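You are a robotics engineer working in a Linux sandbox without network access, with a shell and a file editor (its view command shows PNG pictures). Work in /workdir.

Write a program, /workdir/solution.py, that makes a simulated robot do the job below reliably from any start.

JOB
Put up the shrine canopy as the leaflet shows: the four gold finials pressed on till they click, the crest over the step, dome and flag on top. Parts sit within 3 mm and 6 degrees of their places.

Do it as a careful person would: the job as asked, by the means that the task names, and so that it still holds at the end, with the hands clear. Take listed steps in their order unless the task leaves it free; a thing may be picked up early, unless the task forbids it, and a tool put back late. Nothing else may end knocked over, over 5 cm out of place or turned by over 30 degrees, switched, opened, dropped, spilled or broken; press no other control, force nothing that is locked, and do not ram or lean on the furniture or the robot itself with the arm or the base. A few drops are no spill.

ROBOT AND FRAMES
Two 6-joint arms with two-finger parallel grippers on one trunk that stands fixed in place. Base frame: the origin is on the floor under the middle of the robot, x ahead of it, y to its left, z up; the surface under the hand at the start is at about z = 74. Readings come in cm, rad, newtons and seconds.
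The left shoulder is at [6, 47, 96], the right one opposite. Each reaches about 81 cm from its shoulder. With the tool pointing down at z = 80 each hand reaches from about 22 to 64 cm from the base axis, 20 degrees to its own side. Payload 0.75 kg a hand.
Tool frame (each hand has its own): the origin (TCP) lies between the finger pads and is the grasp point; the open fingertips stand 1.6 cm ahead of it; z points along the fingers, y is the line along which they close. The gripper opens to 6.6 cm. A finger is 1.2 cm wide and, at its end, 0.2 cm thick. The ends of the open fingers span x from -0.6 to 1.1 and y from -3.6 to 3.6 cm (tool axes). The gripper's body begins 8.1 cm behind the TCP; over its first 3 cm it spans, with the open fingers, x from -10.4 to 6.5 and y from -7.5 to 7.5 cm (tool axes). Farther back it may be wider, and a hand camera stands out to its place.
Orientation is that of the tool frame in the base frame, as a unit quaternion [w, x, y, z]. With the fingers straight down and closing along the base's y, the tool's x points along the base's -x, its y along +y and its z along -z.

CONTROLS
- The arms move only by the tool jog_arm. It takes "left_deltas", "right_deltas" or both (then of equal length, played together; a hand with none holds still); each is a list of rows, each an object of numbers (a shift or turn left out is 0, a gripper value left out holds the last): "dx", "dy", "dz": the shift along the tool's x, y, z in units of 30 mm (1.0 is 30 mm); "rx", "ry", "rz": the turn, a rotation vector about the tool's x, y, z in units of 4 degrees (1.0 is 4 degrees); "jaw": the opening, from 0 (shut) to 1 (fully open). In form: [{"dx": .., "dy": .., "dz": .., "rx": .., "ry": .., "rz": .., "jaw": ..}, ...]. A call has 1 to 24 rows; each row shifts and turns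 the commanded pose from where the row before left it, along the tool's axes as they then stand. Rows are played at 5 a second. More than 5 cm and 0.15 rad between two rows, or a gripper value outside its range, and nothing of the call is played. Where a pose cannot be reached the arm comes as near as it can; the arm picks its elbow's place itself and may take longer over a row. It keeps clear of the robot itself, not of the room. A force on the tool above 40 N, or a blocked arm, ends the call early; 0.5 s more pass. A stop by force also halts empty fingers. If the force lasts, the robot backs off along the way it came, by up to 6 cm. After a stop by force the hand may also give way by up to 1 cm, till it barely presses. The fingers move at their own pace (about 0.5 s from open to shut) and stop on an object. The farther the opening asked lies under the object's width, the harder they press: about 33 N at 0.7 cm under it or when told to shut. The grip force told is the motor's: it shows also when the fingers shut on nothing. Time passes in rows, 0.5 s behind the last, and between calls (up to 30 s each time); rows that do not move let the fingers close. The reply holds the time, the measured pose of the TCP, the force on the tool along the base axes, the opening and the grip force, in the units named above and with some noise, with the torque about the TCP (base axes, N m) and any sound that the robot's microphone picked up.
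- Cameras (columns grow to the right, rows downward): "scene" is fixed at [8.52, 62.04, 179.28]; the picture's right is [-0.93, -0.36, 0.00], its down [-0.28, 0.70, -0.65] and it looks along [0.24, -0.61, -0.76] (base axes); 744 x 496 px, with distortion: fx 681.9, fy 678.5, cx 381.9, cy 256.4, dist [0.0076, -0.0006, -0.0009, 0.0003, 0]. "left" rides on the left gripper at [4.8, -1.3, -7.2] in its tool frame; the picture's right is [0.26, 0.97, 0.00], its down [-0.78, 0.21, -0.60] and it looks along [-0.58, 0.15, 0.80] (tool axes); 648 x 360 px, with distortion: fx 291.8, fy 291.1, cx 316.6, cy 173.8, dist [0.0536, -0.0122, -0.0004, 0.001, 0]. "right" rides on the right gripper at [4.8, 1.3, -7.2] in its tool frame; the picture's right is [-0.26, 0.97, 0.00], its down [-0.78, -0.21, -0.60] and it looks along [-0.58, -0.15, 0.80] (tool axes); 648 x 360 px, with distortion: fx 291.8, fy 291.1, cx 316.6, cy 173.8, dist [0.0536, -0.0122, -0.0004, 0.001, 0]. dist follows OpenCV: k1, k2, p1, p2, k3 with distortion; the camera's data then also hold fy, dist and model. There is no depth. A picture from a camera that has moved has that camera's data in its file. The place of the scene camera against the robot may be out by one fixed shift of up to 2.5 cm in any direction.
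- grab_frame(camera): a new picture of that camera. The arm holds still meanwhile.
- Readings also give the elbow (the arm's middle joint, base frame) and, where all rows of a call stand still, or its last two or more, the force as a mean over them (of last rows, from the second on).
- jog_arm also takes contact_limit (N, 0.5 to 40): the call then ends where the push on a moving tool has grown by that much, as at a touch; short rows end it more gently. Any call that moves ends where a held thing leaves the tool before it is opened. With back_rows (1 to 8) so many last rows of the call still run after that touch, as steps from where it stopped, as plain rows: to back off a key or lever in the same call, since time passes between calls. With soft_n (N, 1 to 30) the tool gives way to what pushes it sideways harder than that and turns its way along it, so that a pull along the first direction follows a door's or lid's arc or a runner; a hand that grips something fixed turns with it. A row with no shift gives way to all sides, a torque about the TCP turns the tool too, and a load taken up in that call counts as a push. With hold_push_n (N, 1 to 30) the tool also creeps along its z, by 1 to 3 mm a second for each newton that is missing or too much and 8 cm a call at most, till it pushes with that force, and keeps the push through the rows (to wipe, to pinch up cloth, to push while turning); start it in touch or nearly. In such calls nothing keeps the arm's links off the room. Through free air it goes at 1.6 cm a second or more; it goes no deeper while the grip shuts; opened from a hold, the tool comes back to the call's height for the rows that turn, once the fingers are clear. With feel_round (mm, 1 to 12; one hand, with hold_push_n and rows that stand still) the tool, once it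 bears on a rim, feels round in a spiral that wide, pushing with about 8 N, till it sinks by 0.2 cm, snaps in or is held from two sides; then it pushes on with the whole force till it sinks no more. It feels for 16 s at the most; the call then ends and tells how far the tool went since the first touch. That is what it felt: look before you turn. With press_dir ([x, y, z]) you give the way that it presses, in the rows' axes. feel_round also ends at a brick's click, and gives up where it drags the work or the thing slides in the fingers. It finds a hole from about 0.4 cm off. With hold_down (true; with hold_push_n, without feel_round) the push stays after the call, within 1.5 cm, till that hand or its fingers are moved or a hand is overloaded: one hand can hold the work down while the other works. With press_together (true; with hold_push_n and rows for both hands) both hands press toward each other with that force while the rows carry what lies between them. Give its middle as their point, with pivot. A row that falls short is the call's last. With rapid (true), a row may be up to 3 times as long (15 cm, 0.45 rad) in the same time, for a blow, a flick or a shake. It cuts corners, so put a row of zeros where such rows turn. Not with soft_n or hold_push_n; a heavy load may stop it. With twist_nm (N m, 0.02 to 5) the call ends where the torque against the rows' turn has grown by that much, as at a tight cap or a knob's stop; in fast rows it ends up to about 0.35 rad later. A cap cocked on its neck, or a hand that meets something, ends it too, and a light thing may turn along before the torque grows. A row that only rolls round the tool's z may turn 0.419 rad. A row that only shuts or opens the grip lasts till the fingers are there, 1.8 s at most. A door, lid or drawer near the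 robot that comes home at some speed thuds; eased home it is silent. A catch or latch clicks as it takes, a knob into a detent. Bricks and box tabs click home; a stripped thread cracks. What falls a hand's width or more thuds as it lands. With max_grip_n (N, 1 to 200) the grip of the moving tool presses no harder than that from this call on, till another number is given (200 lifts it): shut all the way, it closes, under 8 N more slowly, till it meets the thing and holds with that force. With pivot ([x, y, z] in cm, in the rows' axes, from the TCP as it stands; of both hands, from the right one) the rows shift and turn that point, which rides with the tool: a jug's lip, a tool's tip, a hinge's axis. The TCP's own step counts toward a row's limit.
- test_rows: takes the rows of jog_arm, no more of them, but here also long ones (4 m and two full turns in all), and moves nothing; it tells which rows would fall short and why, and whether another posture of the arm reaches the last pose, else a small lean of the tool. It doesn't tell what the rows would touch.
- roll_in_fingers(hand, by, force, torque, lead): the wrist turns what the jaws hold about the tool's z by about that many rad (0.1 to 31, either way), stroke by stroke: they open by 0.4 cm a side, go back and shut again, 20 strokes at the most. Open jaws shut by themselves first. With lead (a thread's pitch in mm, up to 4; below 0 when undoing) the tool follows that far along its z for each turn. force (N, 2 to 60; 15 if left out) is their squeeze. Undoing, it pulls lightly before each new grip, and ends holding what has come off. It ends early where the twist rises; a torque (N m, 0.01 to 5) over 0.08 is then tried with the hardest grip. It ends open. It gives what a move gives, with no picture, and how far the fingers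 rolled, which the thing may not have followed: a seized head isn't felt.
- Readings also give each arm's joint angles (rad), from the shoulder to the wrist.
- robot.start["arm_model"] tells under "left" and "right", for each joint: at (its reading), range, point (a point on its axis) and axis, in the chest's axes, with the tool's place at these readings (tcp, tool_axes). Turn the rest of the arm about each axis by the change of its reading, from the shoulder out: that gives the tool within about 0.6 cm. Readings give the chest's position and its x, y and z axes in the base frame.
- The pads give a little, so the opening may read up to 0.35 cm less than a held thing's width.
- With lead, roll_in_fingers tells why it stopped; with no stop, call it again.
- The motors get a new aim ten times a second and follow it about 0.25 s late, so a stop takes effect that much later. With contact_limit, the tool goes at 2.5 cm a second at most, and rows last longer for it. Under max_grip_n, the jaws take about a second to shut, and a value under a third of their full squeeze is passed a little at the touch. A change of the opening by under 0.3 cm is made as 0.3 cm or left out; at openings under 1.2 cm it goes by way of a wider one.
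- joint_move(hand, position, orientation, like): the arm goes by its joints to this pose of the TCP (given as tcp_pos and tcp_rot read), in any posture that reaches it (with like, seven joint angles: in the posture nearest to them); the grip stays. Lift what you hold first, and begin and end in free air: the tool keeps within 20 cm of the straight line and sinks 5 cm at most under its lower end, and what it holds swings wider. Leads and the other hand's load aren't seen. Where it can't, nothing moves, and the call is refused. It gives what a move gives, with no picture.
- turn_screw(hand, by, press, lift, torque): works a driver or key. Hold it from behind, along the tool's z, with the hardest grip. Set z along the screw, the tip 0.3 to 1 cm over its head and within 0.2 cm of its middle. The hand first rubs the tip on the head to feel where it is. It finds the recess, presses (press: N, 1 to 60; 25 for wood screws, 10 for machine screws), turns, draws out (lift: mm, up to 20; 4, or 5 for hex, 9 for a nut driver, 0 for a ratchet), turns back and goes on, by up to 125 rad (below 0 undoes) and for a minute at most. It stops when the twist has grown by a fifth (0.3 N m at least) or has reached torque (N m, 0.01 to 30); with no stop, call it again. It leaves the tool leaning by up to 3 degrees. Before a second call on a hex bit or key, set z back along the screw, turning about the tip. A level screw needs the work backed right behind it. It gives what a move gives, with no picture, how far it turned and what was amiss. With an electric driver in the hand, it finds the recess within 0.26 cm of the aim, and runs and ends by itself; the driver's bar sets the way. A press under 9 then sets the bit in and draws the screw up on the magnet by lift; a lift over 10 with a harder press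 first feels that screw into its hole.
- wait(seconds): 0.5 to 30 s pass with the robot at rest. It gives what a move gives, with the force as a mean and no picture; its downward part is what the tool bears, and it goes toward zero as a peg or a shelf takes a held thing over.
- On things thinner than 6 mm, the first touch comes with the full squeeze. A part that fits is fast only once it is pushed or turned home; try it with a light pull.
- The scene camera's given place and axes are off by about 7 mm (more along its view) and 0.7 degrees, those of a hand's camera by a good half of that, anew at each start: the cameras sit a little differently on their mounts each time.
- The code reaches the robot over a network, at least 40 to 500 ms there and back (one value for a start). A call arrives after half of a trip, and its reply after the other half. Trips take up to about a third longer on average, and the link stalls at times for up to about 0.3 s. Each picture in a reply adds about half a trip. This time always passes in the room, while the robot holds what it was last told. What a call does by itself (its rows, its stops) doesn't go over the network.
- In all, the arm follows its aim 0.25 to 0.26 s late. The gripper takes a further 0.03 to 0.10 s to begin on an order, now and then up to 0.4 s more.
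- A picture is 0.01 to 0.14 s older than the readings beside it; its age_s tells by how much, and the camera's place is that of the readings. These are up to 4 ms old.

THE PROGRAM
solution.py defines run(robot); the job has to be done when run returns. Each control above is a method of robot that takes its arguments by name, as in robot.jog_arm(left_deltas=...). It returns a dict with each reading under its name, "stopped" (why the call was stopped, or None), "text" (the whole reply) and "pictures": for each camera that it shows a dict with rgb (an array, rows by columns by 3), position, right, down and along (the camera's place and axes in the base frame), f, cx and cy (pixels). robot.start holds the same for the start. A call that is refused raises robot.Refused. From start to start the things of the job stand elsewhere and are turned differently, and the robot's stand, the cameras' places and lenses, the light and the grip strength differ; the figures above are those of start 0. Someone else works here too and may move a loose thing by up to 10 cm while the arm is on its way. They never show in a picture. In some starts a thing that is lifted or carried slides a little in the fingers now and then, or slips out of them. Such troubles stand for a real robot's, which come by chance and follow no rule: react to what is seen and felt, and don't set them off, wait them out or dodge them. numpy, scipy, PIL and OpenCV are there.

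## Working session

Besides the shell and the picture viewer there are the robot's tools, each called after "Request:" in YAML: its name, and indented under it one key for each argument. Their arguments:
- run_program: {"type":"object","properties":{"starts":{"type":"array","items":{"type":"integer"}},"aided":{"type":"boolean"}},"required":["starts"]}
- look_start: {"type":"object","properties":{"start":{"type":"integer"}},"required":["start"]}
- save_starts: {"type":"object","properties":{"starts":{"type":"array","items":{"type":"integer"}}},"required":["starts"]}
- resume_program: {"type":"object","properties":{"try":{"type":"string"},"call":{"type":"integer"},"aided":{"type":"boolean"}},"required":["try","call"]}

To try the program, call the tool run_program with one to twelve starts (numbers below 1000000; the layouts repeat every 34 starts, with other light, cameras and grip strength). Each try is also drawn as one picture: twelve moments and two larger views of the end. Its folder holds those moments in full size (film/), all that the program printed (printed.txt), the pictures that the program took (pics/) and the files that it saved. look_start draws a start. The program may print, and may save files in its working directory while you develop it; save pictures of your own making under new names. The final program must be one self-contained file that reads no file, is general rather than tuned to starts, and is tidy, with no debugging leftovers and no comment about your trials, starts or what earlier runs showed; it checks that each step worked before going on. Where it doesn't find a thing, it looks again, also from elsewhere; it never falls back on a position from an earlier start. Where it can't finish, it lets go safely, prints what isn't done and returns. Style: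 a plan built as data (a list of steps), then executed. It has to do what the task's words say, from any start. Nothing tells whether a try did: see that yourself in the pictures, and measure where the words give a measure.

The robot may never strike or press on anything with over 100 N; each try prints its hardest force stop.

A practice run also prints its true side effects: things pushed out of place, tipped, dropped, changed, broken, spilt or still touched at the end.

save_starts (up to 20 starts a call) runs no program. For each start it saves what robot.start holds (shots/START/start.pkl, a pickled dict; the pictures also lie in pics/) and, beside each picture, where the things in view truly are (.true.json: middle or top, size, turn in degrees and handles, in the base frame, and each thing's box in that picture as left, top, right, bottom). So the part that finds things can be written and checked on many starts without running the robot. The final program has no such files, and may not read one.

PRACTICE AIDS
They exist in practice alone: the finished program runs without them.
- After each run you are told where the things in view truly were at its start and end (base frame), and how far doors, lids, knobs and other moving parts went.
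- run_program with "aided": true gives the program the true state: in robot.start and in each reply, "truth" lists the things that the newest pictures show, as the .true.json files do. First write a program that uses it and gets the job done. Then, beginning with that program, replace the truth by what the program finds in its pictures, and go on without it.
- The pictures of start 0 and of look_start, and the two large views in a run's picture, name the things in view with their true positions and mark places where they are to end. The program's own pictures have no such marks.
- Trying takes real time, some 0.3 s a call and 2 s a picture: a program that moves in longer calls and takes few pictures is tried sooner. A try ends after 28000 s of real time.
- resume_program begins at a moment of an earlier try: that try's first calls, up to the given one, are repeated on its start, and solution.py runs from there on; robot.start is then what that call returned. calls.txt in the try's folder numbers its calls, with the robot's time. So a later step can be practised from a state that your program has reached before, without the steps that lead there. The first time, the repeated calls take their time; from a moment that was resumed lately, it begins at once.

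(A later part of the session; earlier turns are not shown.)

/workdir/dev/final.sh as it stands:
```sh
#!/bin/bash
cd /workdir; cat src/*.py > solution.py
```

```bash
cd /workdir && cat src/70_grasps.py src/85_seating.py
```

```text
# ---------------------------------------------------------------- grasps

ROUND, FACES = range(0, 360, 15), (0, 180)
# Two widths leave little room for the fingers: the wall between a slot and the plinth's edge, and the flag's collar.
WALL, COLLAR = 1.76, 1.3
# Point between the pads, its lead over the TCP, width, sides, leans from the part's axis, cost.
GRASP_FAMILIES = {
    "plinth": [((x, y, PLINTH_TOP - 0.35), 1.35, WALL, sides, range(0, 41, 10), 0)
               for x, y, sides in ((0, 7.12, FACES), (-8.62, 0, (90, 270)), (8.62, 0, (90, 270)))],
    "screen": [((0, 0, 8.3), 0, 0.6, FACES, range(0, 46, 15), 0)]
    + [family for side, sign in ((0, -1), (180, 1)) for family in (
        ((sign * 3.4, 0, 7.6), 0, 0.6, (side,), range(15, 91, 15), 0.3),
        ((sign * 4.9, 0, 7.6), 0.5, 0.6, (side,), range(45, 91, 15), 1.2),
        ((sign * 3.8, 0, 4.0), 0, 0.6, (side,), range(45, 121, 15), 0.6))],
    "railing": [((0, 0, 2.6), 0.3, 0.6, FACES, range(0, 61, 15), 0)]
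    + [((x, 0, 3.25), 1.1, 0.6, FACES, (0, 8, 16), 1.0) for x in (-3, -1.5, 0, 1.5, 3)]
    + [((x, 0, 2.6), 0.3, 0.6, (side,), range(0, 106, 15), 0.6) for side, x in ((0, -2.8), (180, 2.8))],
    "crest": [((0, 0, 1.9), 0.4, 0.6, FACES, range(0, 61, 15), 0)]
    + [((x, 0, 1.2), 0.8, 0.6, (side,), range(30, 121, 15), 1.0) for side, x in ((0, -3.0), (180, 3.0))],
    "pillar": [((0, 0, 11.8), 0, 2.2, ROUND, range(0, 91, 15), 0.6),
               ((0, 0, 6.9), 0, 1.7, ROUND, range(45, 121, 15), 0),
               ((0, 0, 0.6), 0.3, 2.2, ROUND, range(90, 151, 30), 1.5)],
    "roof": [((0, 0, 2.6), 0.9, 5.2, ROUND, (0, 12, 22, 32, 45), 0)],
    "finial": [((0, 0, 1.35), 0.7, 2.1, ROUND, range(0, 121, 15), 0)],
    "dome": [((0, 0, 4.75), 1.25, 1.8, ROUND, range(0, 31, 15), 0),
             ((0, 0, 1.6), 0.4, 5.4, ROUND, range(0, 166, 15), 6.0),
             ((0, 0, -0.65), 1.2, 1.6, ROUND, range(105, 181, 15), 0)],
    "flag": [((0, 0, 0.65), 1.15, COLLAR, ROUND, range(0, 136, 15), 0),
             ((0, 0, 4.4), 0.5, 0.5, FACES, range(0, 91, 15), 1.0),
             ((0, 0, 0.35), 1.4, COLLAR, ROUND, (45, 55, 65, 75), 0.8),
             ((0, 0, 0.65), 1.3, COLLAR, ROUND, (80, 90, 100), 0.8),
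             ((0, 0, 0.95), 1.4, COLLAR, ROUND, (105, 115, 125, 135), 0.8)],
}
SYMMETRY = {name: turn(2, np.array(ROUND if name in TURNED else FACES if name == "railing" else (0,)) * DEG)
            for name in GRASP_FAMILIES}
# How deep each part goes into its seat.
DEPTH = {"plinth": 0, "screen": 1.4, "railing": 1.4, "pillar": 1.4, "roof": 2.0,
         "finial": 1.0, "crest": 1.0, "dome": 1.2, "flag": 1.4}
BACK_OFF, LIFT, HAND_OVER = 5.0, 3.0, 5.0


def opening(width):
    return min(FULL_GAP, width + {WALL: 0.5, COLLAR: 0.8}.get(width, 1.5))


def leant(point, side, lean, roll, lead):
    """The tool's pose with a point so far ahead of its TCP, leant from the upright to a side and rolled (degrees)."""
    return shift(point) @ turn(2, side * DEG) @ turn(1, -lean * DEG) @ DOWN @ turn(2, roll * DEG) @ shift(0, 0, -lead)


@dataclass
class Grasps:
    """Poses of the tool in a part's frame; those of one kind differ by a symmetry of the part."""
    tools: np.ndarray
    widths: np.ndarray
    costs: np.ndarray
    kinds: np.ndarray

    def best_of_kind(self, costs):
        best = np.full(self.kinds.max() + 1, np.inf)
        np.minimum.at(best, self.kinds, costs)
        return best[self.kinds]


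@cache
def grasps_of(name):
    found, kinds, part = [], {}, Scene([(SHAPES[name], np.eye(4))], hulls=True)
    for point, lead, width, sides, leans, cost in GRASP_FAMILIES[name]:
        for side, lean, roll in product(sides, leans, FACES):
            if lean == 0 and roll:
                continue
            tool = leant(point, side, lean, roll, lead)
            balls = carried(hand_balls(opening(width)), tool @ shift(0, 0, [0, -1.5, -3]))
            if width == WALL or part.room(balls).min() > 0.1:
                kind = (point[0] * (-1 if side else 1), point[2], lean, roll) if len(SYMMETRY[name]) > 1 else len(found)
                found.append((tool, width, cost, kinds.setdefault(kind, len(kinds))))
    return Grasps(*map(np.array, zip(*found)))


# The finger tips on a finial's shoulder, either side of its knob.
KNOB = 1.5
ON_SHOULDER = np.array([leant((0, 0, 2.05), *angles, 1.6) for angles in product(ROUND, (0, 8, 16, 24, 32), FACES)])
# The finger tips either side of the screen's top, which can be so far from side to side.
SWAY = 2.6
ASTRIDE = np.array([shift(0, -0.1, 10.3) @ turn(0, tilt * DEG) @ leant((0, 0, 0), 0, lean, roll, 0.9)
                    for tilt, lean, roll in product((0, 10, 20, 30), range(45, -46, -15), FACES)])


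def access(hand, name, pose, tools, widths, obstacles):
    """How awkward it is to take a part from a pose, or to leave it there, with each grasp."""
    at = pose @ tools
    joints, cost = solve(hand, at)
    back = solve(hand, at @ shift(0, 0, -BACK_OFF), joints)
    up = solve(hand, shift(0, 0, DEPTH[name] + LIFT) @ at, joints)
    for posture, apart in (back, up):
        cost += np.where((apart < 1.1) & (posture[:, 4] * joints[:, 4] > 0.03), 0, np.inf)
    cost += 1.2 * lean_of(at @ DOWN) ** 2
    for width in np.unique(widths):
        mine = np.nonzero((widths == width) & np.isfinite(cost))[0]
        room = Room(hand, obstacles, (width, opening(width)))
        for postures, ample in ((joints, 1.0), (back[0], 1.5), (up[0], 1.2), ((joints + back[0]) / 2, 1.2)):
            if len(mine):
                lack = np.maximum(0, ample - room.at(postures[mine], 1.5))
                cost[mine] += np.where(lack < 1.12, 1.2 * lack ** 2 + 25 * np.maximum(0, lack - 0.9), np.inf)
                mine = mine[lack < 1.12]
    return cost


def leanings(part):
    """How a part may be leant as it is taken, and what that costs: a plate has play in its slot."""
    leans = (0, 4.5, -4.5) if part.name in ("screen", "railing") and part.parent is not None else (0,)
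    return [(shift(0, 0, -0.7) @ turn(0, lean * DEG) @ shift(0, 0, 0.7), abs(lean) / 3) for lean in leans]


def clash(name, tool, width, least=0.5):
    """For each grasp, how much it is in the way of another hand that holds the part."""
    grasps, half = grasps_of(name), opening(width) / 2
    angle = np.arccos(np.clip(grasps.tools[:, :3, 2] @ tool[:3, 2], -1, 1))
    cost = np.where(angle > 50 * DEG, 0.5 * np.maximum(0, 2.2 - angle) ** 2, np.inf)
    hand = [(FINGERS[0], shift(0, half, 0)), (FINGERS[1], shift(0, -half, 0)), (PALM, np.eye(4)),
            (FINGERS[0], shift(0, width / 2, 0)), (FINGERS[1], shift(0, -width / 2, 0))]
    scene = Scene([(shape, tool @ pose) for shape, pose in hand])
    for other in np.unique(grasps.widths):
        mine = np.nonzero((grasps.widths == other) & np.isfinite(cost))[0]
        if len(mine):
            balls = hand_balls((other, opening(other)))
            balls[:, 3] += np.clip(-0.1 * balls[:, 2], 0, 0.8)
            free = scene.room(carried(balls, grasps.tools[mine]))
            cost[mine] += np.where(free > least, np.maximum(0, 2.2 - free) ** 2, np.inf)
    return cost


@cache
def clash_of(name, index):
    grasps = grasps_of(name)
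    return grasps.best_of_kind(clash(name, grasps.tools[index], grasps.widths[index], 0.8))


def with_hand_over(name, values):
    """What it costs to seat a part from each grasp if it may pass to the other hand once more."""
    grasps, better = grasps_of(name), dict(values)
    for hand in HANDS:
        theirs = values[OTHER[hand]]
        firsts = np.unique(grasps.kinds, return_index=True)[1]
        for index in firsts[theirs[firsts] < 2 * HAND_OVER + theirs.min()]:
            better[hand] = np.minimum(better[hand], theirs[index] + HAND_OVER + clash_of(name, index))
    return better


# ---------------------------------------------------------------- seating a part

# Half the length of a plate's tab, and the tilt at which its first corner goes in.
TABS = {"screen": (5.0, 5 * DEG), "railing": (3.2, 7 * DEG), "crest": (2.0, 9 * DEG)}
# How far a finial stands above its seat until it is pressed home, and the forces for that.
CLICK, PUSHES = 0.18, (13, 17, 21, 25)
# Where a tip can wait, against the mouth of its hole, until the cameras have found it.
WAITING = np.array([(x, y, LIFT + z) for z, x, y in product((0, 2), (0, -1.2, 1.2), (0, -1.2, 1.2))])
# The cameras can be off by more than a hole forgives. A tip that keeps landing on the rim is aimed beside the hole:
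# so far, and in a direction so much turned from that in which the watching camera looks.
SEARCH = [(0, 0)] * 3 + [(0.18 + 0.015 * k, 2.4 * k) for k in range(6)]


class Seating:
    """Brings a held part's tip into its hole, under both cameras, and lowers it."""

    def __init__(self, rig, hand, part, base, seat):
        self.rig, self.world, self.hand, self.part, self.base, self.seat = rig, rig.world, hand, part, base, seat
        self.depth, self.drift = DEPTH[part.name], np.zeros(3)
        toward_hand = 1 if inv(part.pose)[0, 3] > 0 else -1
        for side in (toward_hand, -toward_hand):
            half, self.tilt = side * np.array(TABS.get(part.name, (0, 0)))
            self.tip, self.outward = np.array([half, 0, -self.depth]), np.sign(half)
            self.mouth = seat @ shift(half, 0, 0)
            self.feet = [(x, y, -self.depth) for x, y in (CORNERS if part.name == "roof" else ((half, 0), (-half, 0)))]
            joints, _ = solve(hand, self.seated())
            self.waiting, apart = solve(hand, self.tool_for(WAITING, self.tilt), joints)
            if apart[0] < 1.5:
                self.detours = np.where(apart < 1.5, norm(WAITING - WAITING[0], axis=1), np.inf)
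                return
        raise NoWay(f"the place of the {part.name} is out of reach")

    def tool_for(self, place, tilt):
        """The tool's pose with the tip at a place against the mouth of the hole."""
        tip = self.world.pose(self.base) @ self.mouth @ shift(place) @ turn(1, tilt)
        return tip @ shift(-self.tip) @ inv(self.part.pose)

    def seated(self):
        return self.tool_for((0, 0, -self.depth), 0)

    def now(self, points):
        return apply(inv(self.world.pose(self.base) @ self.mouth) @ self.world.pose(self.part), points)

    def tip_now(self):
        return self.now([self.tip])[0]

    def still_to_go(self):
        return self.now(self.feet)[:, 2].max() + self.depth

    def glide(self, place, tilt, step=1.0, push=0):
        self.rig.glide(self.hand, self.tool_for(place, tilt), step, apply(self.part.pose, [self.tip])[0], push)

    def slide(self, place):
        """Take the tip to a place without turning the hand."""
        step = (self.world.pose(self.base) @ self.seat)[:3, :3] @ (place - self.tip_now())
        self.rig.glide(self.hand, shift(step) @ self.world.tool(self.hand), 0.6)

    def measure(self, touched=True):
        if touched:
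            self.world.loosen(self.part, SLIPPED)
            for thing in dict.fromkeys((self.base.root, self.base)):
                self.world.loosen(thing, BUMPED)
        self.rig.look(self.hand, OTHER[self.hand])
        self.rig.insist(self.base, self.part)
        return self.tip_now()

    def watch(self, stay):
        work = [self.seated(), self.seated() @ shift(0, 0, -BACK_OFF)]
        self.rig.watch(OTHER[self.hand], self.part, self.base, self.tip, stay, work)
        self.measure(False)

    def approach(self):
        rig, hand = self.rig, self.hand
        rig.park(OTHER[hand])
        room = rig.room(hand).at(self.waiting, 1.6)
        costs = 0.15 * self.detours + 0.3 * strain(hand, forward(hand, self.waiting)) - room
        rig.travel(hand, self.waiting[costs.argmin()])
        self.world.loosen(self.part, SLIPPED)
        rig.look(hand)
        self.watch(0.0)
        if np.isinf(rig.seating_turn(hand, self.part, Place(self.base, self.seat, np.eye(4)[None]))[1]):
            raise Trouble(f"the {self.part.name} has shifted in the fingers")
        if WAITING[costs.argmin(), :2].any():
            self.glide(WAITING[costs.argmin()] * (0, 0, 1), self.tilt)

    def aim_beside(self, distance, angle):
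        """Take the mouth of the hole to lie a little off its place; a slot only crosswise."""
        mouth = self.seat @ shift(self.tip[0], 0, 0)
        sight = -(inv(self.world.pose(self.base) @ mouth) @ self.world.camera(OTHER[self.hand]))[:, 3]
        angle += heading(sight * (not self.outward, 1, 1, 1))
        self.mouth = mouth @ shift(distance * np.cos(angle) * (not self.outward), distance * np.sin(angle), 0)

    def enter(self):
        """Lower the tip over the hole, steering as it goes; tell whether it went in."""
        over, across = np.array([-0.35 * self.outward, 0, 0]), (0.3 if self.outward else 1, 1, 0)
        self.glide(over + (0, 0, 1.2), self.tilt)
        self.measure(False)
        for height in (0.7, 0.35, 0.3):
            miss = self.tip_now() - over
            if norm(miss * across) > 0.07 or miss[2] > 0.6:
                self.slide(over + (0, 0, height))
        for depth in (0.5, 0.6, 0.75):
            self.slide(over - self.drift - (0, 0, depth))
            tip = self.measure()
            if tip[2] < -0.3 and (self.outward or self.still_to_go() < self.depth - 0.15):
                return True
            miss = (tip - over) * across
            self.drift = np.clip(self.drift + 0.35 * miss, -0.25, 0.25)
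            if norm(miss) > 0.2 or self.rig.push_on(self.hand) > 10:
                break
        return False

    def level(self):
        """Slide a tab's corner to the end of its slot, then lower the other corner; tell whether it is still in."""
        for _ in range(3):
            tip = self.tip_now()
            if tip[0] * self.outward > -0.05:
                break
            self.rig.nudge(self.hand, (self.world.pose(self.base) @ self.seat)[:3, 0] * (0.1 * self.outward - tip[0]))
            self.measure()
        self.glide((0.12 * self.outward, 0, np.clip(self.tip_now()[2], -0.6, -0.4)), 0, 0.25)
        return self.measure()[2] < -0.15

    def lower(self):
        """Lower the part step by step, with a light push where it stalls; tell whether it came down."""
        stalls, rest = 0, CLICK if self.part.name == "finial" else 0
        while self.still_to_go() > rest + 0.12 and stalls < 3 and (not stalls or self.rig.push_on(self.hand) < 13):
            before = self.still_to_go()
            self.glide((0, 0, max(rest - 0.12, before - 0.9) - self.depth), 0, 0.4, 3 * stalls)
            self.measure()
            stalls += self.still_to_go() > before - 0.12
        return self.still_to_go() < 0.55

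    def run(self):
        self.approach()
        misses = 0
        for attempt in range(len(SEARCH)):
            self.aim_beside(*SEARCH[misses])
            if not self.enter():
                misses += 1
            elif (not self.outward or self.level()) and self.lower():
                return
            self.slide(self.tip_now() * (1, 1, 0) + (0, 0, 1.8))
            if attempt in (1, 5):
                self.watch(np.inf)
        raise Trouble(f"the {self.part.name} does not go in")
```

```bash
cd /workdir && cat src/80_handling.py
```

```text
# ---------------------------------------------------------------- handling the parts

GRIPPED = np.array([0.15, 0.08, 0.15, 1.2 * DEG, 2.5 * DEG, 1.2 * DEG])
SLIPPED = np.array([0.1, 0.015, 0.1, 0.3 * DEG, 1.5 * DEG, 0.3 * DEG])
BUMPED = spread(0.06, 0.002, 0.01, 0.3)
SHAKEN = spread(0.1, 0.02, 1, 0.5)
KNOCKED = spread(0.06, 0.04, 3, 0.6)
SEEN_FROM_AFAR = spread(0.07, 0.02, 1.2, 1.0)
EMPTY = 0.15
# A finial is too small for two hands; it passes from one to the other by way of these spots on the roof.
RELAY = shift([-6.2, 6.2], 0, ROOF_TOP)


@dataclass
class Place:
    """A seat on a base, and the turns of a part under which it fits there."""
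    base: Thing
    seat: np.ndarray
    turns: np.ndarray

    def needed(self, world, part):
        """How far a hand has to bring a part; the flag drops the last bit."""
        return world.pose(self.base) @ self.seat @ shift(0, 0, 0.35 * (part.name == "flag"))


class Handler(Scout):
    """Takes parts, passes them from hand to hand, and draws boards over the table."""

    def __init__(self, robot):
        super().__init__(robot)
        self.width, self.setbacks = dict.fromkeys(HANDS, 0.0), Counter()
        self.forget_failures()

    def taking_costs(self, hand, part, pose, more=()):
        """What each grasp costs with a part at a pose; those like one that just failed cost more."""
        grasps = grasps_of(part.name)
        costs = access(hand, part.name, pose, grasps.tools, grasps.widths, self.obstacles([part]) + list(more))
        costs += strain(hand, pose @ grasps.tools)
        for tool in self.failed[hand]:
            costs += 4 * np.exp(-norm((pose @ grasps.tools - tool) * (1, 1, 1, 0.1), axis=(1, 2)) ** 2)
        return costs

    def placing_costs(self, hand, part, poses):
        """What it costs, for each grasp, to leave a part in the best of some poses."""
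        grasps = grasps_of(part.name)
        return grasps.costs + grasps.best_of_kind(np.min([self.taking_costs(hand, part, pose) for pose in poses], 0))

    def routes(self, part, place):
        """For each hand and grasp, what it costs to get from there to a place, with two hand-overs at most."""
        poses = [place.needed(self.world, part)]
        direct = {hand: self.placing_costs(hand, part, poses) + self.setbacks[hand] for hand in HANDS}
        if part.name == "finial":
            poses = self.world.pose(place.base) @ RELAY
            return {hand: np.minimum(direct[hand], self.placing_costs(hand, part, poses) + HAND_OVER - 1)
                    for hand in HANDS}
        return with_hand_over(part.name, with_hand_over(part.name, direct))

    def choose(self, parts, routes):
        """The least cost of taking one of some parts on a route, and the hand, part, leaning and grasp for it."""
        takes = []
        for part, hand in product(parts, HANDS):
            for lean, extra in leanings(part):
                costs = extra + self.taking_costs(hand, part, self.world.pose(part) @ lean) + routes[hand]
                takes.append((costs.min(), hand, part, lean, costs.argmin()))
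        return min(takes, key=lambda take: take[0])

    def route_cost(self, part, pose, routes, way):
        """The least cost of taking a part from a pose once the shrine stands at the end of the plinth's way."""
        shrine = [(SHRINE, end) for end in way[-1:]]
        return min((self.taking_costs(hand, part, pose, shrine) + routes[hand]).min() for hand in HANDS)

    def reach_for(self, hand, part, grasp, width):
        """Bring the open fingers round a part, guided by their own camera."""
        world, planned = self.world, self.world.pose(part) @ grasp
        joints, cost = solve(hand, planned)
        joints, apart = solve(hand, planned @ shift(0, 0, -BACK_OFF), joints)
        if np.isinf(cost + apart):
            raise NoWay(f"the {part.name} is out of reach")
        self.jaws(hand, opening(width))
        self.travel(hand, joints)
        if part.parent not in HANDS:
            world.loosen(part, SEEN_FROM_AFAR)
        for stages in ((BACK_OFF, 2.0), (0,)):
            self.look(hand)
            if norm((world.pose(part) @ grasp - planned)[:3, 3]) > 1.5:
                raise Trouble(f"the {part.name} has moved")
            if stages[0]:
                self.insist(part)
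            for back in stages:
                if not self.close_in(hand, world.pose(part) @ grasp, back):
                    raise Astray(part)

    def close_in(self, hand, goal, back):
        """Take the tool to a pose, or so far back from it; tell whether nothing held it off."""
        goal = goal @ shift(0, 0, -back)
        for move in range(3):
            miss = (inv(self.world.tool(hand)) @ goal)[:3, 3]
            off = norm(miss * (1, 1, 0 if back else 1))
            if move and (abs(miss[2]) > 1.2 or self.push_on(hand) > 11):
                self.relax(hand)
                return norm(miss) < 0.7
            if off < (0.3 if back == BACK_OFF else 0.13) and abs(miss[2]) < 0.8:
                break
            if move:
                self.nudge(hand, goal[:3, 3] - self.world.tool(hand)[:3, 3])
            else:
                self.glide(hand, goal)
        return True

    def grip(self, hand, part, grasp, width):
        """Shut the fingers; they centre the part and turn it to lie flat between them."""
        world = self.world
        self.jaws(hand, 0)
        self.width[hand] = world.gap[hand]
        if not max(0.05, width - 0.55) < world.gap[hand] < width + 0.35:
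            self.jaws(hand, opening(width))
            raise Astray(part)
        off = to_twist(inv(world.tool(hand)) @ world.pose(part) @ grasp)
        return from_twist(off * (1, 0, 1, 0, 1, 0)) @ inv(grasp)

    def lay_hold(self, hand, part, grasp, width, play=0):
        """Reach for a part and grip it. A hand whose last tries failed aims a little to one side, then the other."""
        aside = (0, 0.2, -0.2)[len(self.failed[hand]) % 3]
        self.failed[hand].append(self.world.pose(part) @ grasp)
        self.reach_for(hand, part, grasp @ shift(0, aside, 0), width + play)
        return self.grip(hand, part, grasp, width)

    def forget_failures(self):
        self.failed = {hand: [] for hand in HANDS}

    def pick(self, hand, part, lean, index):
        world, grasps = self.world, grasps_of(part.name)
        grasp, width, base = grasps.tools[index], grasps.widths[index], part.parent
        self.park(OTHER[hand])
        held = self.lay_hold(hand, part, lean @ grasp, width, 2 * norm((lean @ grasp - grasp)[:3, 3]))
        world.put(part, held @ lean, hand, GRIPPED)
        self.lift(hand)
        self.forget_failures()
        if base is not None:
            world.loosen(base.root, 2 * BUMPED)
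        self.look(hand)

    def pull_nearer(self, part):
        """Pinch a loose part askew, where no proper grasp reaches it, and pull it towards the shoulder."""
        world, grasps, takes = self.world, grasps_of(part.name), []
        tools = part.pose @ grasps.tools
        tips, widths = shift(apply(tools, [(0, 0, 1.2)])[:, 0]), grasps.widths + 0.7
        for hand, swivel in product(HANDS, (-45, -30, -15, 15, 30, 45)):
            askew = tips @ turn(2, swivel * DEG) @ inv(tips) @ tools
            costs = abs(swivel) / 10 + access(hand, part.name, np.eye(4), askew, widths, self.obstacles([]))
            takes.append((costs.min(), hand, askew[costs.argmin()], widths[costs.argmin()]))
        cost, hand, tool, width = min(takes, key=lambda take: take[0])
        if np.isinf(cost):
            raise NoWay(f"no hand can reach the {part.name}")
        self.park(OTHER[hand])
        self.reach_for(hand, part, inv(part.pose) @ tool, width)
        self.jaws(hand, 0)
        step = shift(*5 * unit((SHOULDER[hand] - tool[:3, 3])[:2]), 0)
        self.glide(hand, shift(0, 0, 0.4) @ step @ world.tool(hand))
        self.jaws(hand, opening(width))
        world.put(part, step @ part.pose, None, spread(1.0, 0.2, 5, 20))
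        self.back_off(hand)
        self.find(part)

    def let_go(self, hand):
        self.jaws(hand, opening(self.width[hand] + 0.1))

    def lift(self, hand):
        """Draw the held part out of its seat and up; at the end of the arm's reach, also a little inwards."""
        for height in (DEPTH[self.held(hand).name] + 0.3, LIFT - 0.3):
            goal = shift(0, 0, height) @ self.world.tool(hand)
            short = max(0, 0.45 - inverse(hand, goal)[1])
            self.glide(hand, shift(short * unit(SHOULDER[hand] - goal[:3, 3])) @ goal, step=0.6)

    def back_off(self, hand):
        self.glide(hand, self.world.tool(hand) @ shift(0, 0, -BACK_OFF))

    def get_clear(self, hand):
        """Take a hand out of a tight spot: straight up with a part, backwards without."""
        part, gap = self.held(hand), self.world.gap[hand]
        if not part and gap > EMPTY and self.reply[f"{hand}_finger_force"] > 4:
            self.jaws(hand, opening(gap))
        if self.room(hand).at(self.posture(hand)) < 1.0:
            with suppress(Trouble):
                if part:
                    self.lift(hand)
                else:
                    self.back_off(hand)

    def free_spots(self, part, way):
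        """Poses in which a part can rest off the plinth's way; a finial also on the roof, the roof only on its tray."""
        world = self.world
        if part.name == "roof":
            return world.pose(world.named("roof tray")) @ ROOF_SPOT @ turn(2, np.arange(-12, 13, 4) * DEG)
        rests = np.concatenate([turn(2, RNG.uniform(0, 7, 1500)) @ poses[0] for poses, _ in resting_poses(part.name)])
        left, right = (world.named(name).pose[1, 3] for name in BOARDS[:2])
        spots = RNG.uniform((-17, right - 25, 0), (12, left + 25, 0), (len(rests), 3)) + (world.trays_x(), 0, TABLE)
        taken = Scene(self.obstacles(world.family(part)) + [(SHRINE, pose) for pose in way], hulls=True)
        poses = shift(spots) @ rests
        poses = poses[taken.room(carried(shape_balls(part.shape), poses)) > 2.5]
        if part.name == "finial" and not len(way):
            roof = world.pose(world.named("roof"))
            poses = np.concatenate([roof @ spot @ SYMMETRY[part.name] for spot in RELAY] + [poses])
        return poses

    def set_down(self, hand, routes, way):
        """Lay a held part on a free spot from which, given routes, it can be taken on one."""
        world, part = self.world, self.held(hand)
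        poses = shift(0, 0, 0.15) @ self.free_spots(part, way)
        tools = poses @ inv(part.pose)
        costs = access(hand, part.name, np.eye(4), tools, np.full(len(tools), self.width[hand] + 0.1),
                       self.obstacles(world.family(part)))
        spots = np.nonzero(costs < costs.min(initial=np.inf) + 4)[0][:40]
        costs = [costs[k] + (self.route_cost(part, poses[k], routes, way) if routes else 0) for k in spots]
        if not np.isfinite(costs).any():
            raise NoWay(f"there is no spot to lay the {part.name} on")
        tool = tools[spots[np.argmin(costs)]]
        self.park(OTHER[hand])
        self.travel(hand, solve(hand, shift(0, 0, 3) @ tool, solve(hand, tool)[0])[0])
        self.look(hand)
        self.glide(hand, tool)
        self.let_go(hand)
        world.put(part, world.pose(part), None, spread(0.7, 0.3, 8, 8))
        self.back_off(hand)
        self.find(part)

    def meeting(self, giver, part, grasp):
        """A posture of the giving arm in which the other can come for the part in a grasp."""
        taker, count, front = OTHER[giver], 4000, self.world.trays_x() - 12
        poses = shift(RNG.uniform((front, -20, 88), (front + 16, 20, 112), (count, 3)))
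        poses[:, :3, :3] = Rotation.random(count, RNG).as_matrix()
        beside = norm((poses - self.world.named("plinth").pose)[:, :2, 3], axis=1)
        cost, postures = 0.06 * (poses[:, 2, 3] - 88) + 0.15 * np.maximum(0, 16 - beside), {}
        for hand, tool in ((giver, inv(part.pose)), (taker, grasp)):
            joints, awkward = solve(hand, poses @ tool)
            back, apart = solve(hand, poses @ tool @ shift(0, 0, -BACK_OFF), joints)
            cost += awkward + np.where((apart < 0.8) & (back[:, 4] * joints[:, 4] > 0.05), 0, np.inf)
            postures[hand] = np.stack([joints, back], 1)
        cost += 0.1 * np.abs(postures[giver][:, 0] - self.posture(giver)).sum(1)
        rooms = {giver: Room(giver, self.obstacles([part]), self.width[giver], [(part.shape, part.pose)]),
                 taker: Room(taker, self.obstacles([part]), FULL_GAP)}
        for k in np.argsort(cost)[:min(60, np.isfinite(cost).sum())]:
            arm = Room(taker, [(ARM, links(giver, postures[giver][k, 0])[3])], FULL_GAP)
            if all(rooms[h].at(postures[h][k], 4).min() > 3 for h in HANDS) and arm.at(postures[taker][k]).min() > 2:
                return postures[giver][k, 0]
        return None

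    def hand_over(self, giver, part, routes, limit):
        """Pass a part to the other hand if a route from there costs less than a limit; tell whether it did."""
        world, grasps, taker = self.world, grasps_of(part.name), OTHER[giver]
        costs = HAND_OVER + routes[taker] + clash(part.name, inv(part.pose), self.width[giver] + 0.1)
        for index in np.argsort(costs)[:min(12, (costs < limit).sum())]:
            grasp, width = grasps.tools[index], grasps.widths[index]
            posture = self.meeting(giver, part, grasp)
            if posture is not None:
                break
        else:
            return False
        self.park(taker)
        self.travel(giver, posture)
        world.loosen(part, SLIPPED)
        self.look(giver)
        self.watch(taker, part, taker, grasp[:3, 3])
        self.look(taker)
        self.reach_for(taker, part, grasp, width)
        world.put(part, self.grip(taker, part, grasp, width), taker, GRIPPED)
        self.let_go(giver)
        self.back_off(giver)
        self.look(giver, taker)
        return True

    def handle_for(self, board, goal, handles):
        """The handle, hand and grasp to draw a board with, and how far towards a pose they take it."""
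        world = self.world
        for share in (1, 0.6, 0.3):
            end, takes = between(board.pose, goal, share), []
            for handle, hand in product(handles, HANDS):
                grasps, there = grasps_of(handle.name), end @ inv(board.pose) @ world.pose(handle)
                costs = self.taking_costs(hand, handle, world.pose(handle)) + access(
                    hand, handle.name, there, grasps.tools, grasps.widths, self.obstacles(world.family(board)))
                takes.append((costs.min(), handle, hand, costs.argmin(), end))
            cost, *best = min(takes, key=lambda take: take[0])
            if cost < 9 + 4 * max(map(len, self.failed.values())):
                return best
        raise NoWay(f"the {board.name} cannot be drawn")

    def draw(self, board, goal, handles):
        """Draw a board over the table towards a pose, holding it by itself or by a part on it."""
        world = self.world
        handle, hand, index, end = self.handle_for(board, goal, handles)
        grasp, width = grasps_of(handle.name).tools[index], grasps_of(handle.name).widths[index]
        self.park(OTHER[hand])
        way = np.array([between(board.pose, end, share) for share in (0, 0.5, 1)])
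        tools = way @ inv(board.pose) @ world.pose(handle) @ grasp
        self.watch(OTHER[hand], board, None, work=[tools, tools @ shift(0, 0, -BACK_OFF - 3)])
        self.lay_hold(hand, handle, grasp, width)
        hold, height = inv(board.pose) @ world.tool(hand), world.tool(hand)[2, 3]
        try:
            for _ in range(int(apart_by(board.pose, end) / 2.5) + 2):
                left = apart_by(board.pose, end)
                if left < 0.8:
                    break
                pose = between(board.pose, end, min(1 + 0.4 / left, 3.5 / left))
                tool = pose @ hold
                tool[2, 3] = height + 0.1
                self.glide(hand, tool, step=0.6)
                board.pose = pose
                world.loosen(board, spread(0.4, 0.05, 0.5, 3))
                self.look(hand, OTHER[hand])
                self.insist(board)
                if world.gap[hand] < self.width[hand] - 0.5:
                    raise Trouble(f"the {board.name} slipped from the fingers")
            self.forget_failures()
            self.relax(hand)
            self.jaws(hand, opening(width))
        finally:
            level = shift(*board.pose[:2, 3], TABLE) @ turn(2, heading(board.pose[:, 0]))
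            world.put(board, level, None, ON_TABLE)
        self.back_off(hand)
        self.look(hand, OTHER[hand])
```

View /workdir/runs/044_start139/film.png

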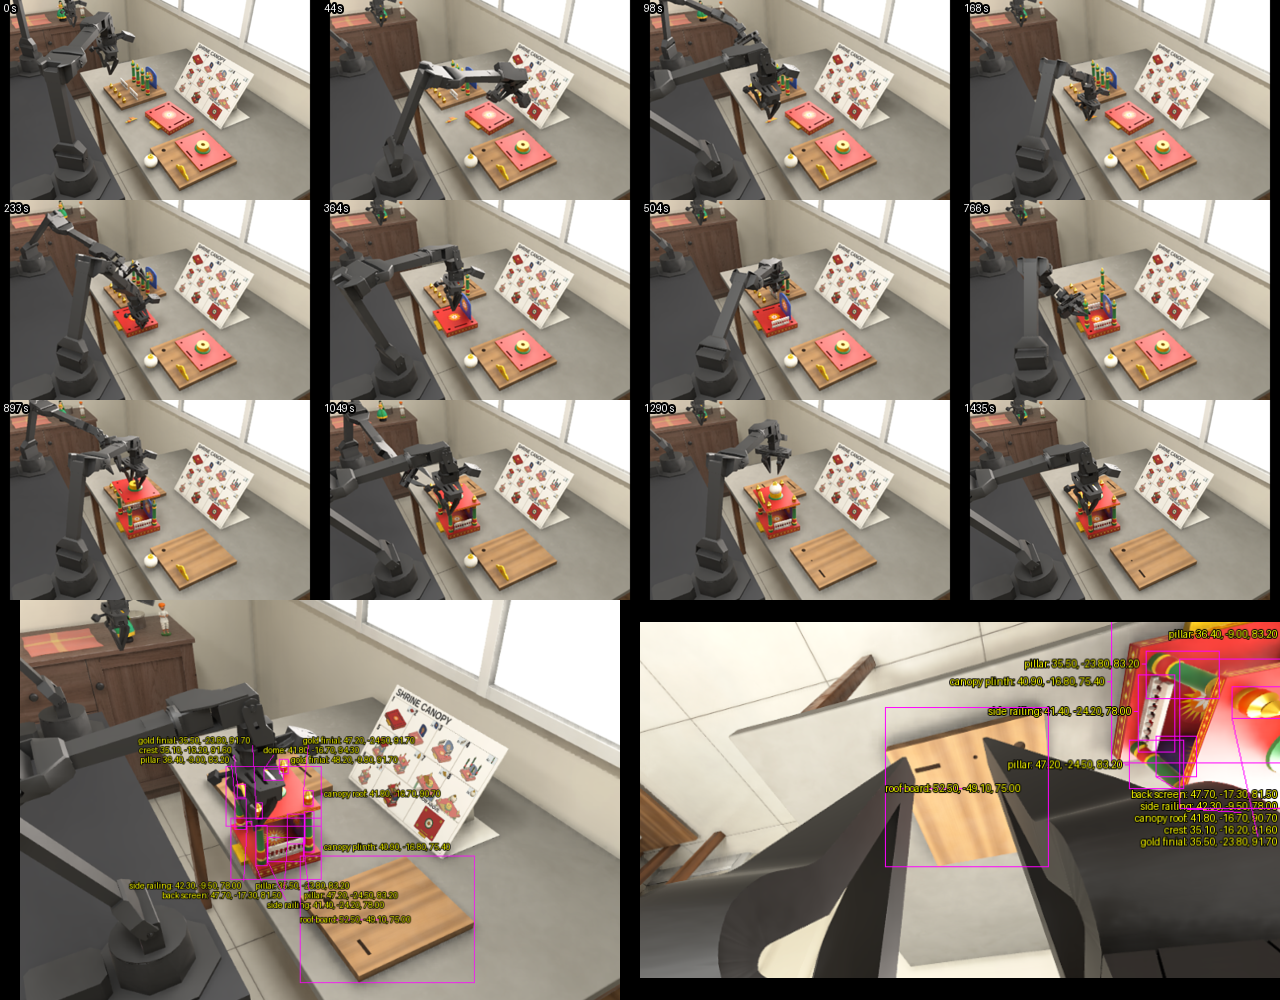

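```bash
cd /workdir; ls runs/044_start139 runs/044_start139/film; cat dev/sum.py
```

```text
runs/044_start139:
calls.txt
film
film.png
log.pkl
log.txt
pics
printed.txt
snaps.pkl
solution.py
state_0.pkl
state_1.pkl
state_10.pkl
state_11.pkl
state_12.pkl
state_13.pkl
state_14.pkl
state_15.pkl
state_16.pkl
state_17.pkl
state_18.pkl
state_19.pkl
state_2.pkl
state_20.pkl
state_21.pkl
state_22.pkl
state_23.pkl
state_24.pkl
state_25.pkl
state_26.pkl
state_27.pkl
state_28.pkl
state_3.pkl
state_4.pkl
state_5.pkl
state_6.pkl
state_7.pkl
state_8.pkl
state_9.pkl
trouble_514.pkl

runs/044_start139/film:
00_0s.png
01_44s.png
02_98s.png
03_168s.png
04_233s.png
05_364s.png
06_504s.png
07_766s.png
08_897s.png
09_1049s.png
10_1290s.png
11_1435s.png
"""sum.py run: troubles and final truth check of each start of a run"""
import sys,glob,pickle,numpy as np,re
def check(T):
    g=lambda n:[t for t in T if t['name']==n]; p=g('canopy plinth')[0]; a=np.radians(p['yaw']); R=np.array([[np.cos(a),-np.sin(a)],[np.sin(a),np.cos(a)]])
    loc=lambda t:np.r_[R.T@(np.array(t['centre'][:2])-p['centre'][:2])-(0,.9),t['centre'][2]]
    C=[(x,y) for x in(-7.4,7.4) for y in(-5.9,5.9)]; bad=[]
    want=[('pillar',(x,y,83.2)) for x,y in C]+[('gold finial',(x,y,91.7)) for x,y in C]+[('back screen',(0,5.9,81.5)),('side railing',(7.4,0,78)),('side railing',(-7.4,0,78)),('canopy roof',(0,0,90.7)),('crest',(0,-6.8,91.6)),('dome',(0,0,94.3)),('saffron flag',(1.35,0,99.4))]
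    for n,w in want:
        ts=g(n)
        if not ts: bad.append(n+'?'); continue
        t=min(ts,key=lambda t:np.linalg.norm(loc(t)-w)); d=loc(t)-w
        if np.linalg.norm(d)>.27 or t['tilt']>3 or ('finial' in n and d[2]>.05): bad.append('%s%s'%(n.split()[-1],np.round(d,1)))
    for n in('back screen','crest','canopy roof'):
        for t in g(n):
            if abs((t['yaw']-p['yaw']+180)%360-180)>4: bad.append('%s YAW %d'%(n,t['yaw']-p['yaw']))
    f=g('saffron flag'); return bad,(f[0]['yaw']-p['yaw']) if f else None
for r in sorted(glob.glob('/workdir/runs/%s*'%sys.argv[1])):
    L=open(r+'/log.txt').read().split('\n'); step=''
    try:
        P=pickle.load(open(r+'/log.pkl','rb')); T=[rep['truth'] for _,_,rep in P if rep.get('truth')]
        res=check(T[-1]) if T else 'unaided'
    except Exception as e: res=repr(e)
    print('##',r.split('/')[-1],L[-2].strip()[:40],'bad,flagyaw',res)
    last=None
    for l in L:
        if '==' in l: step=l.split('==')[1].split(' t ')[0]
        if 'TROUBLE' in l or ('TEXT' in l and 'snap' not in l) or 'Error' in l:
            s=l.replace('!! TROUBLE ','').replace('fit bring ','')[:170]
            if s[5:]!=last: print('  ',s,'@'+step)
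            last=s[5:]
```

```bash
cd /workdir && bash dev/final.sh && md5sum solution.py && cp solution.py tmp/final_A.py && grep -c "spy\|pickle\|truth\|open(" solution.py
```

```text
0b47ce06ad34ed511f10be4ba91944ba  solution.py
0
```

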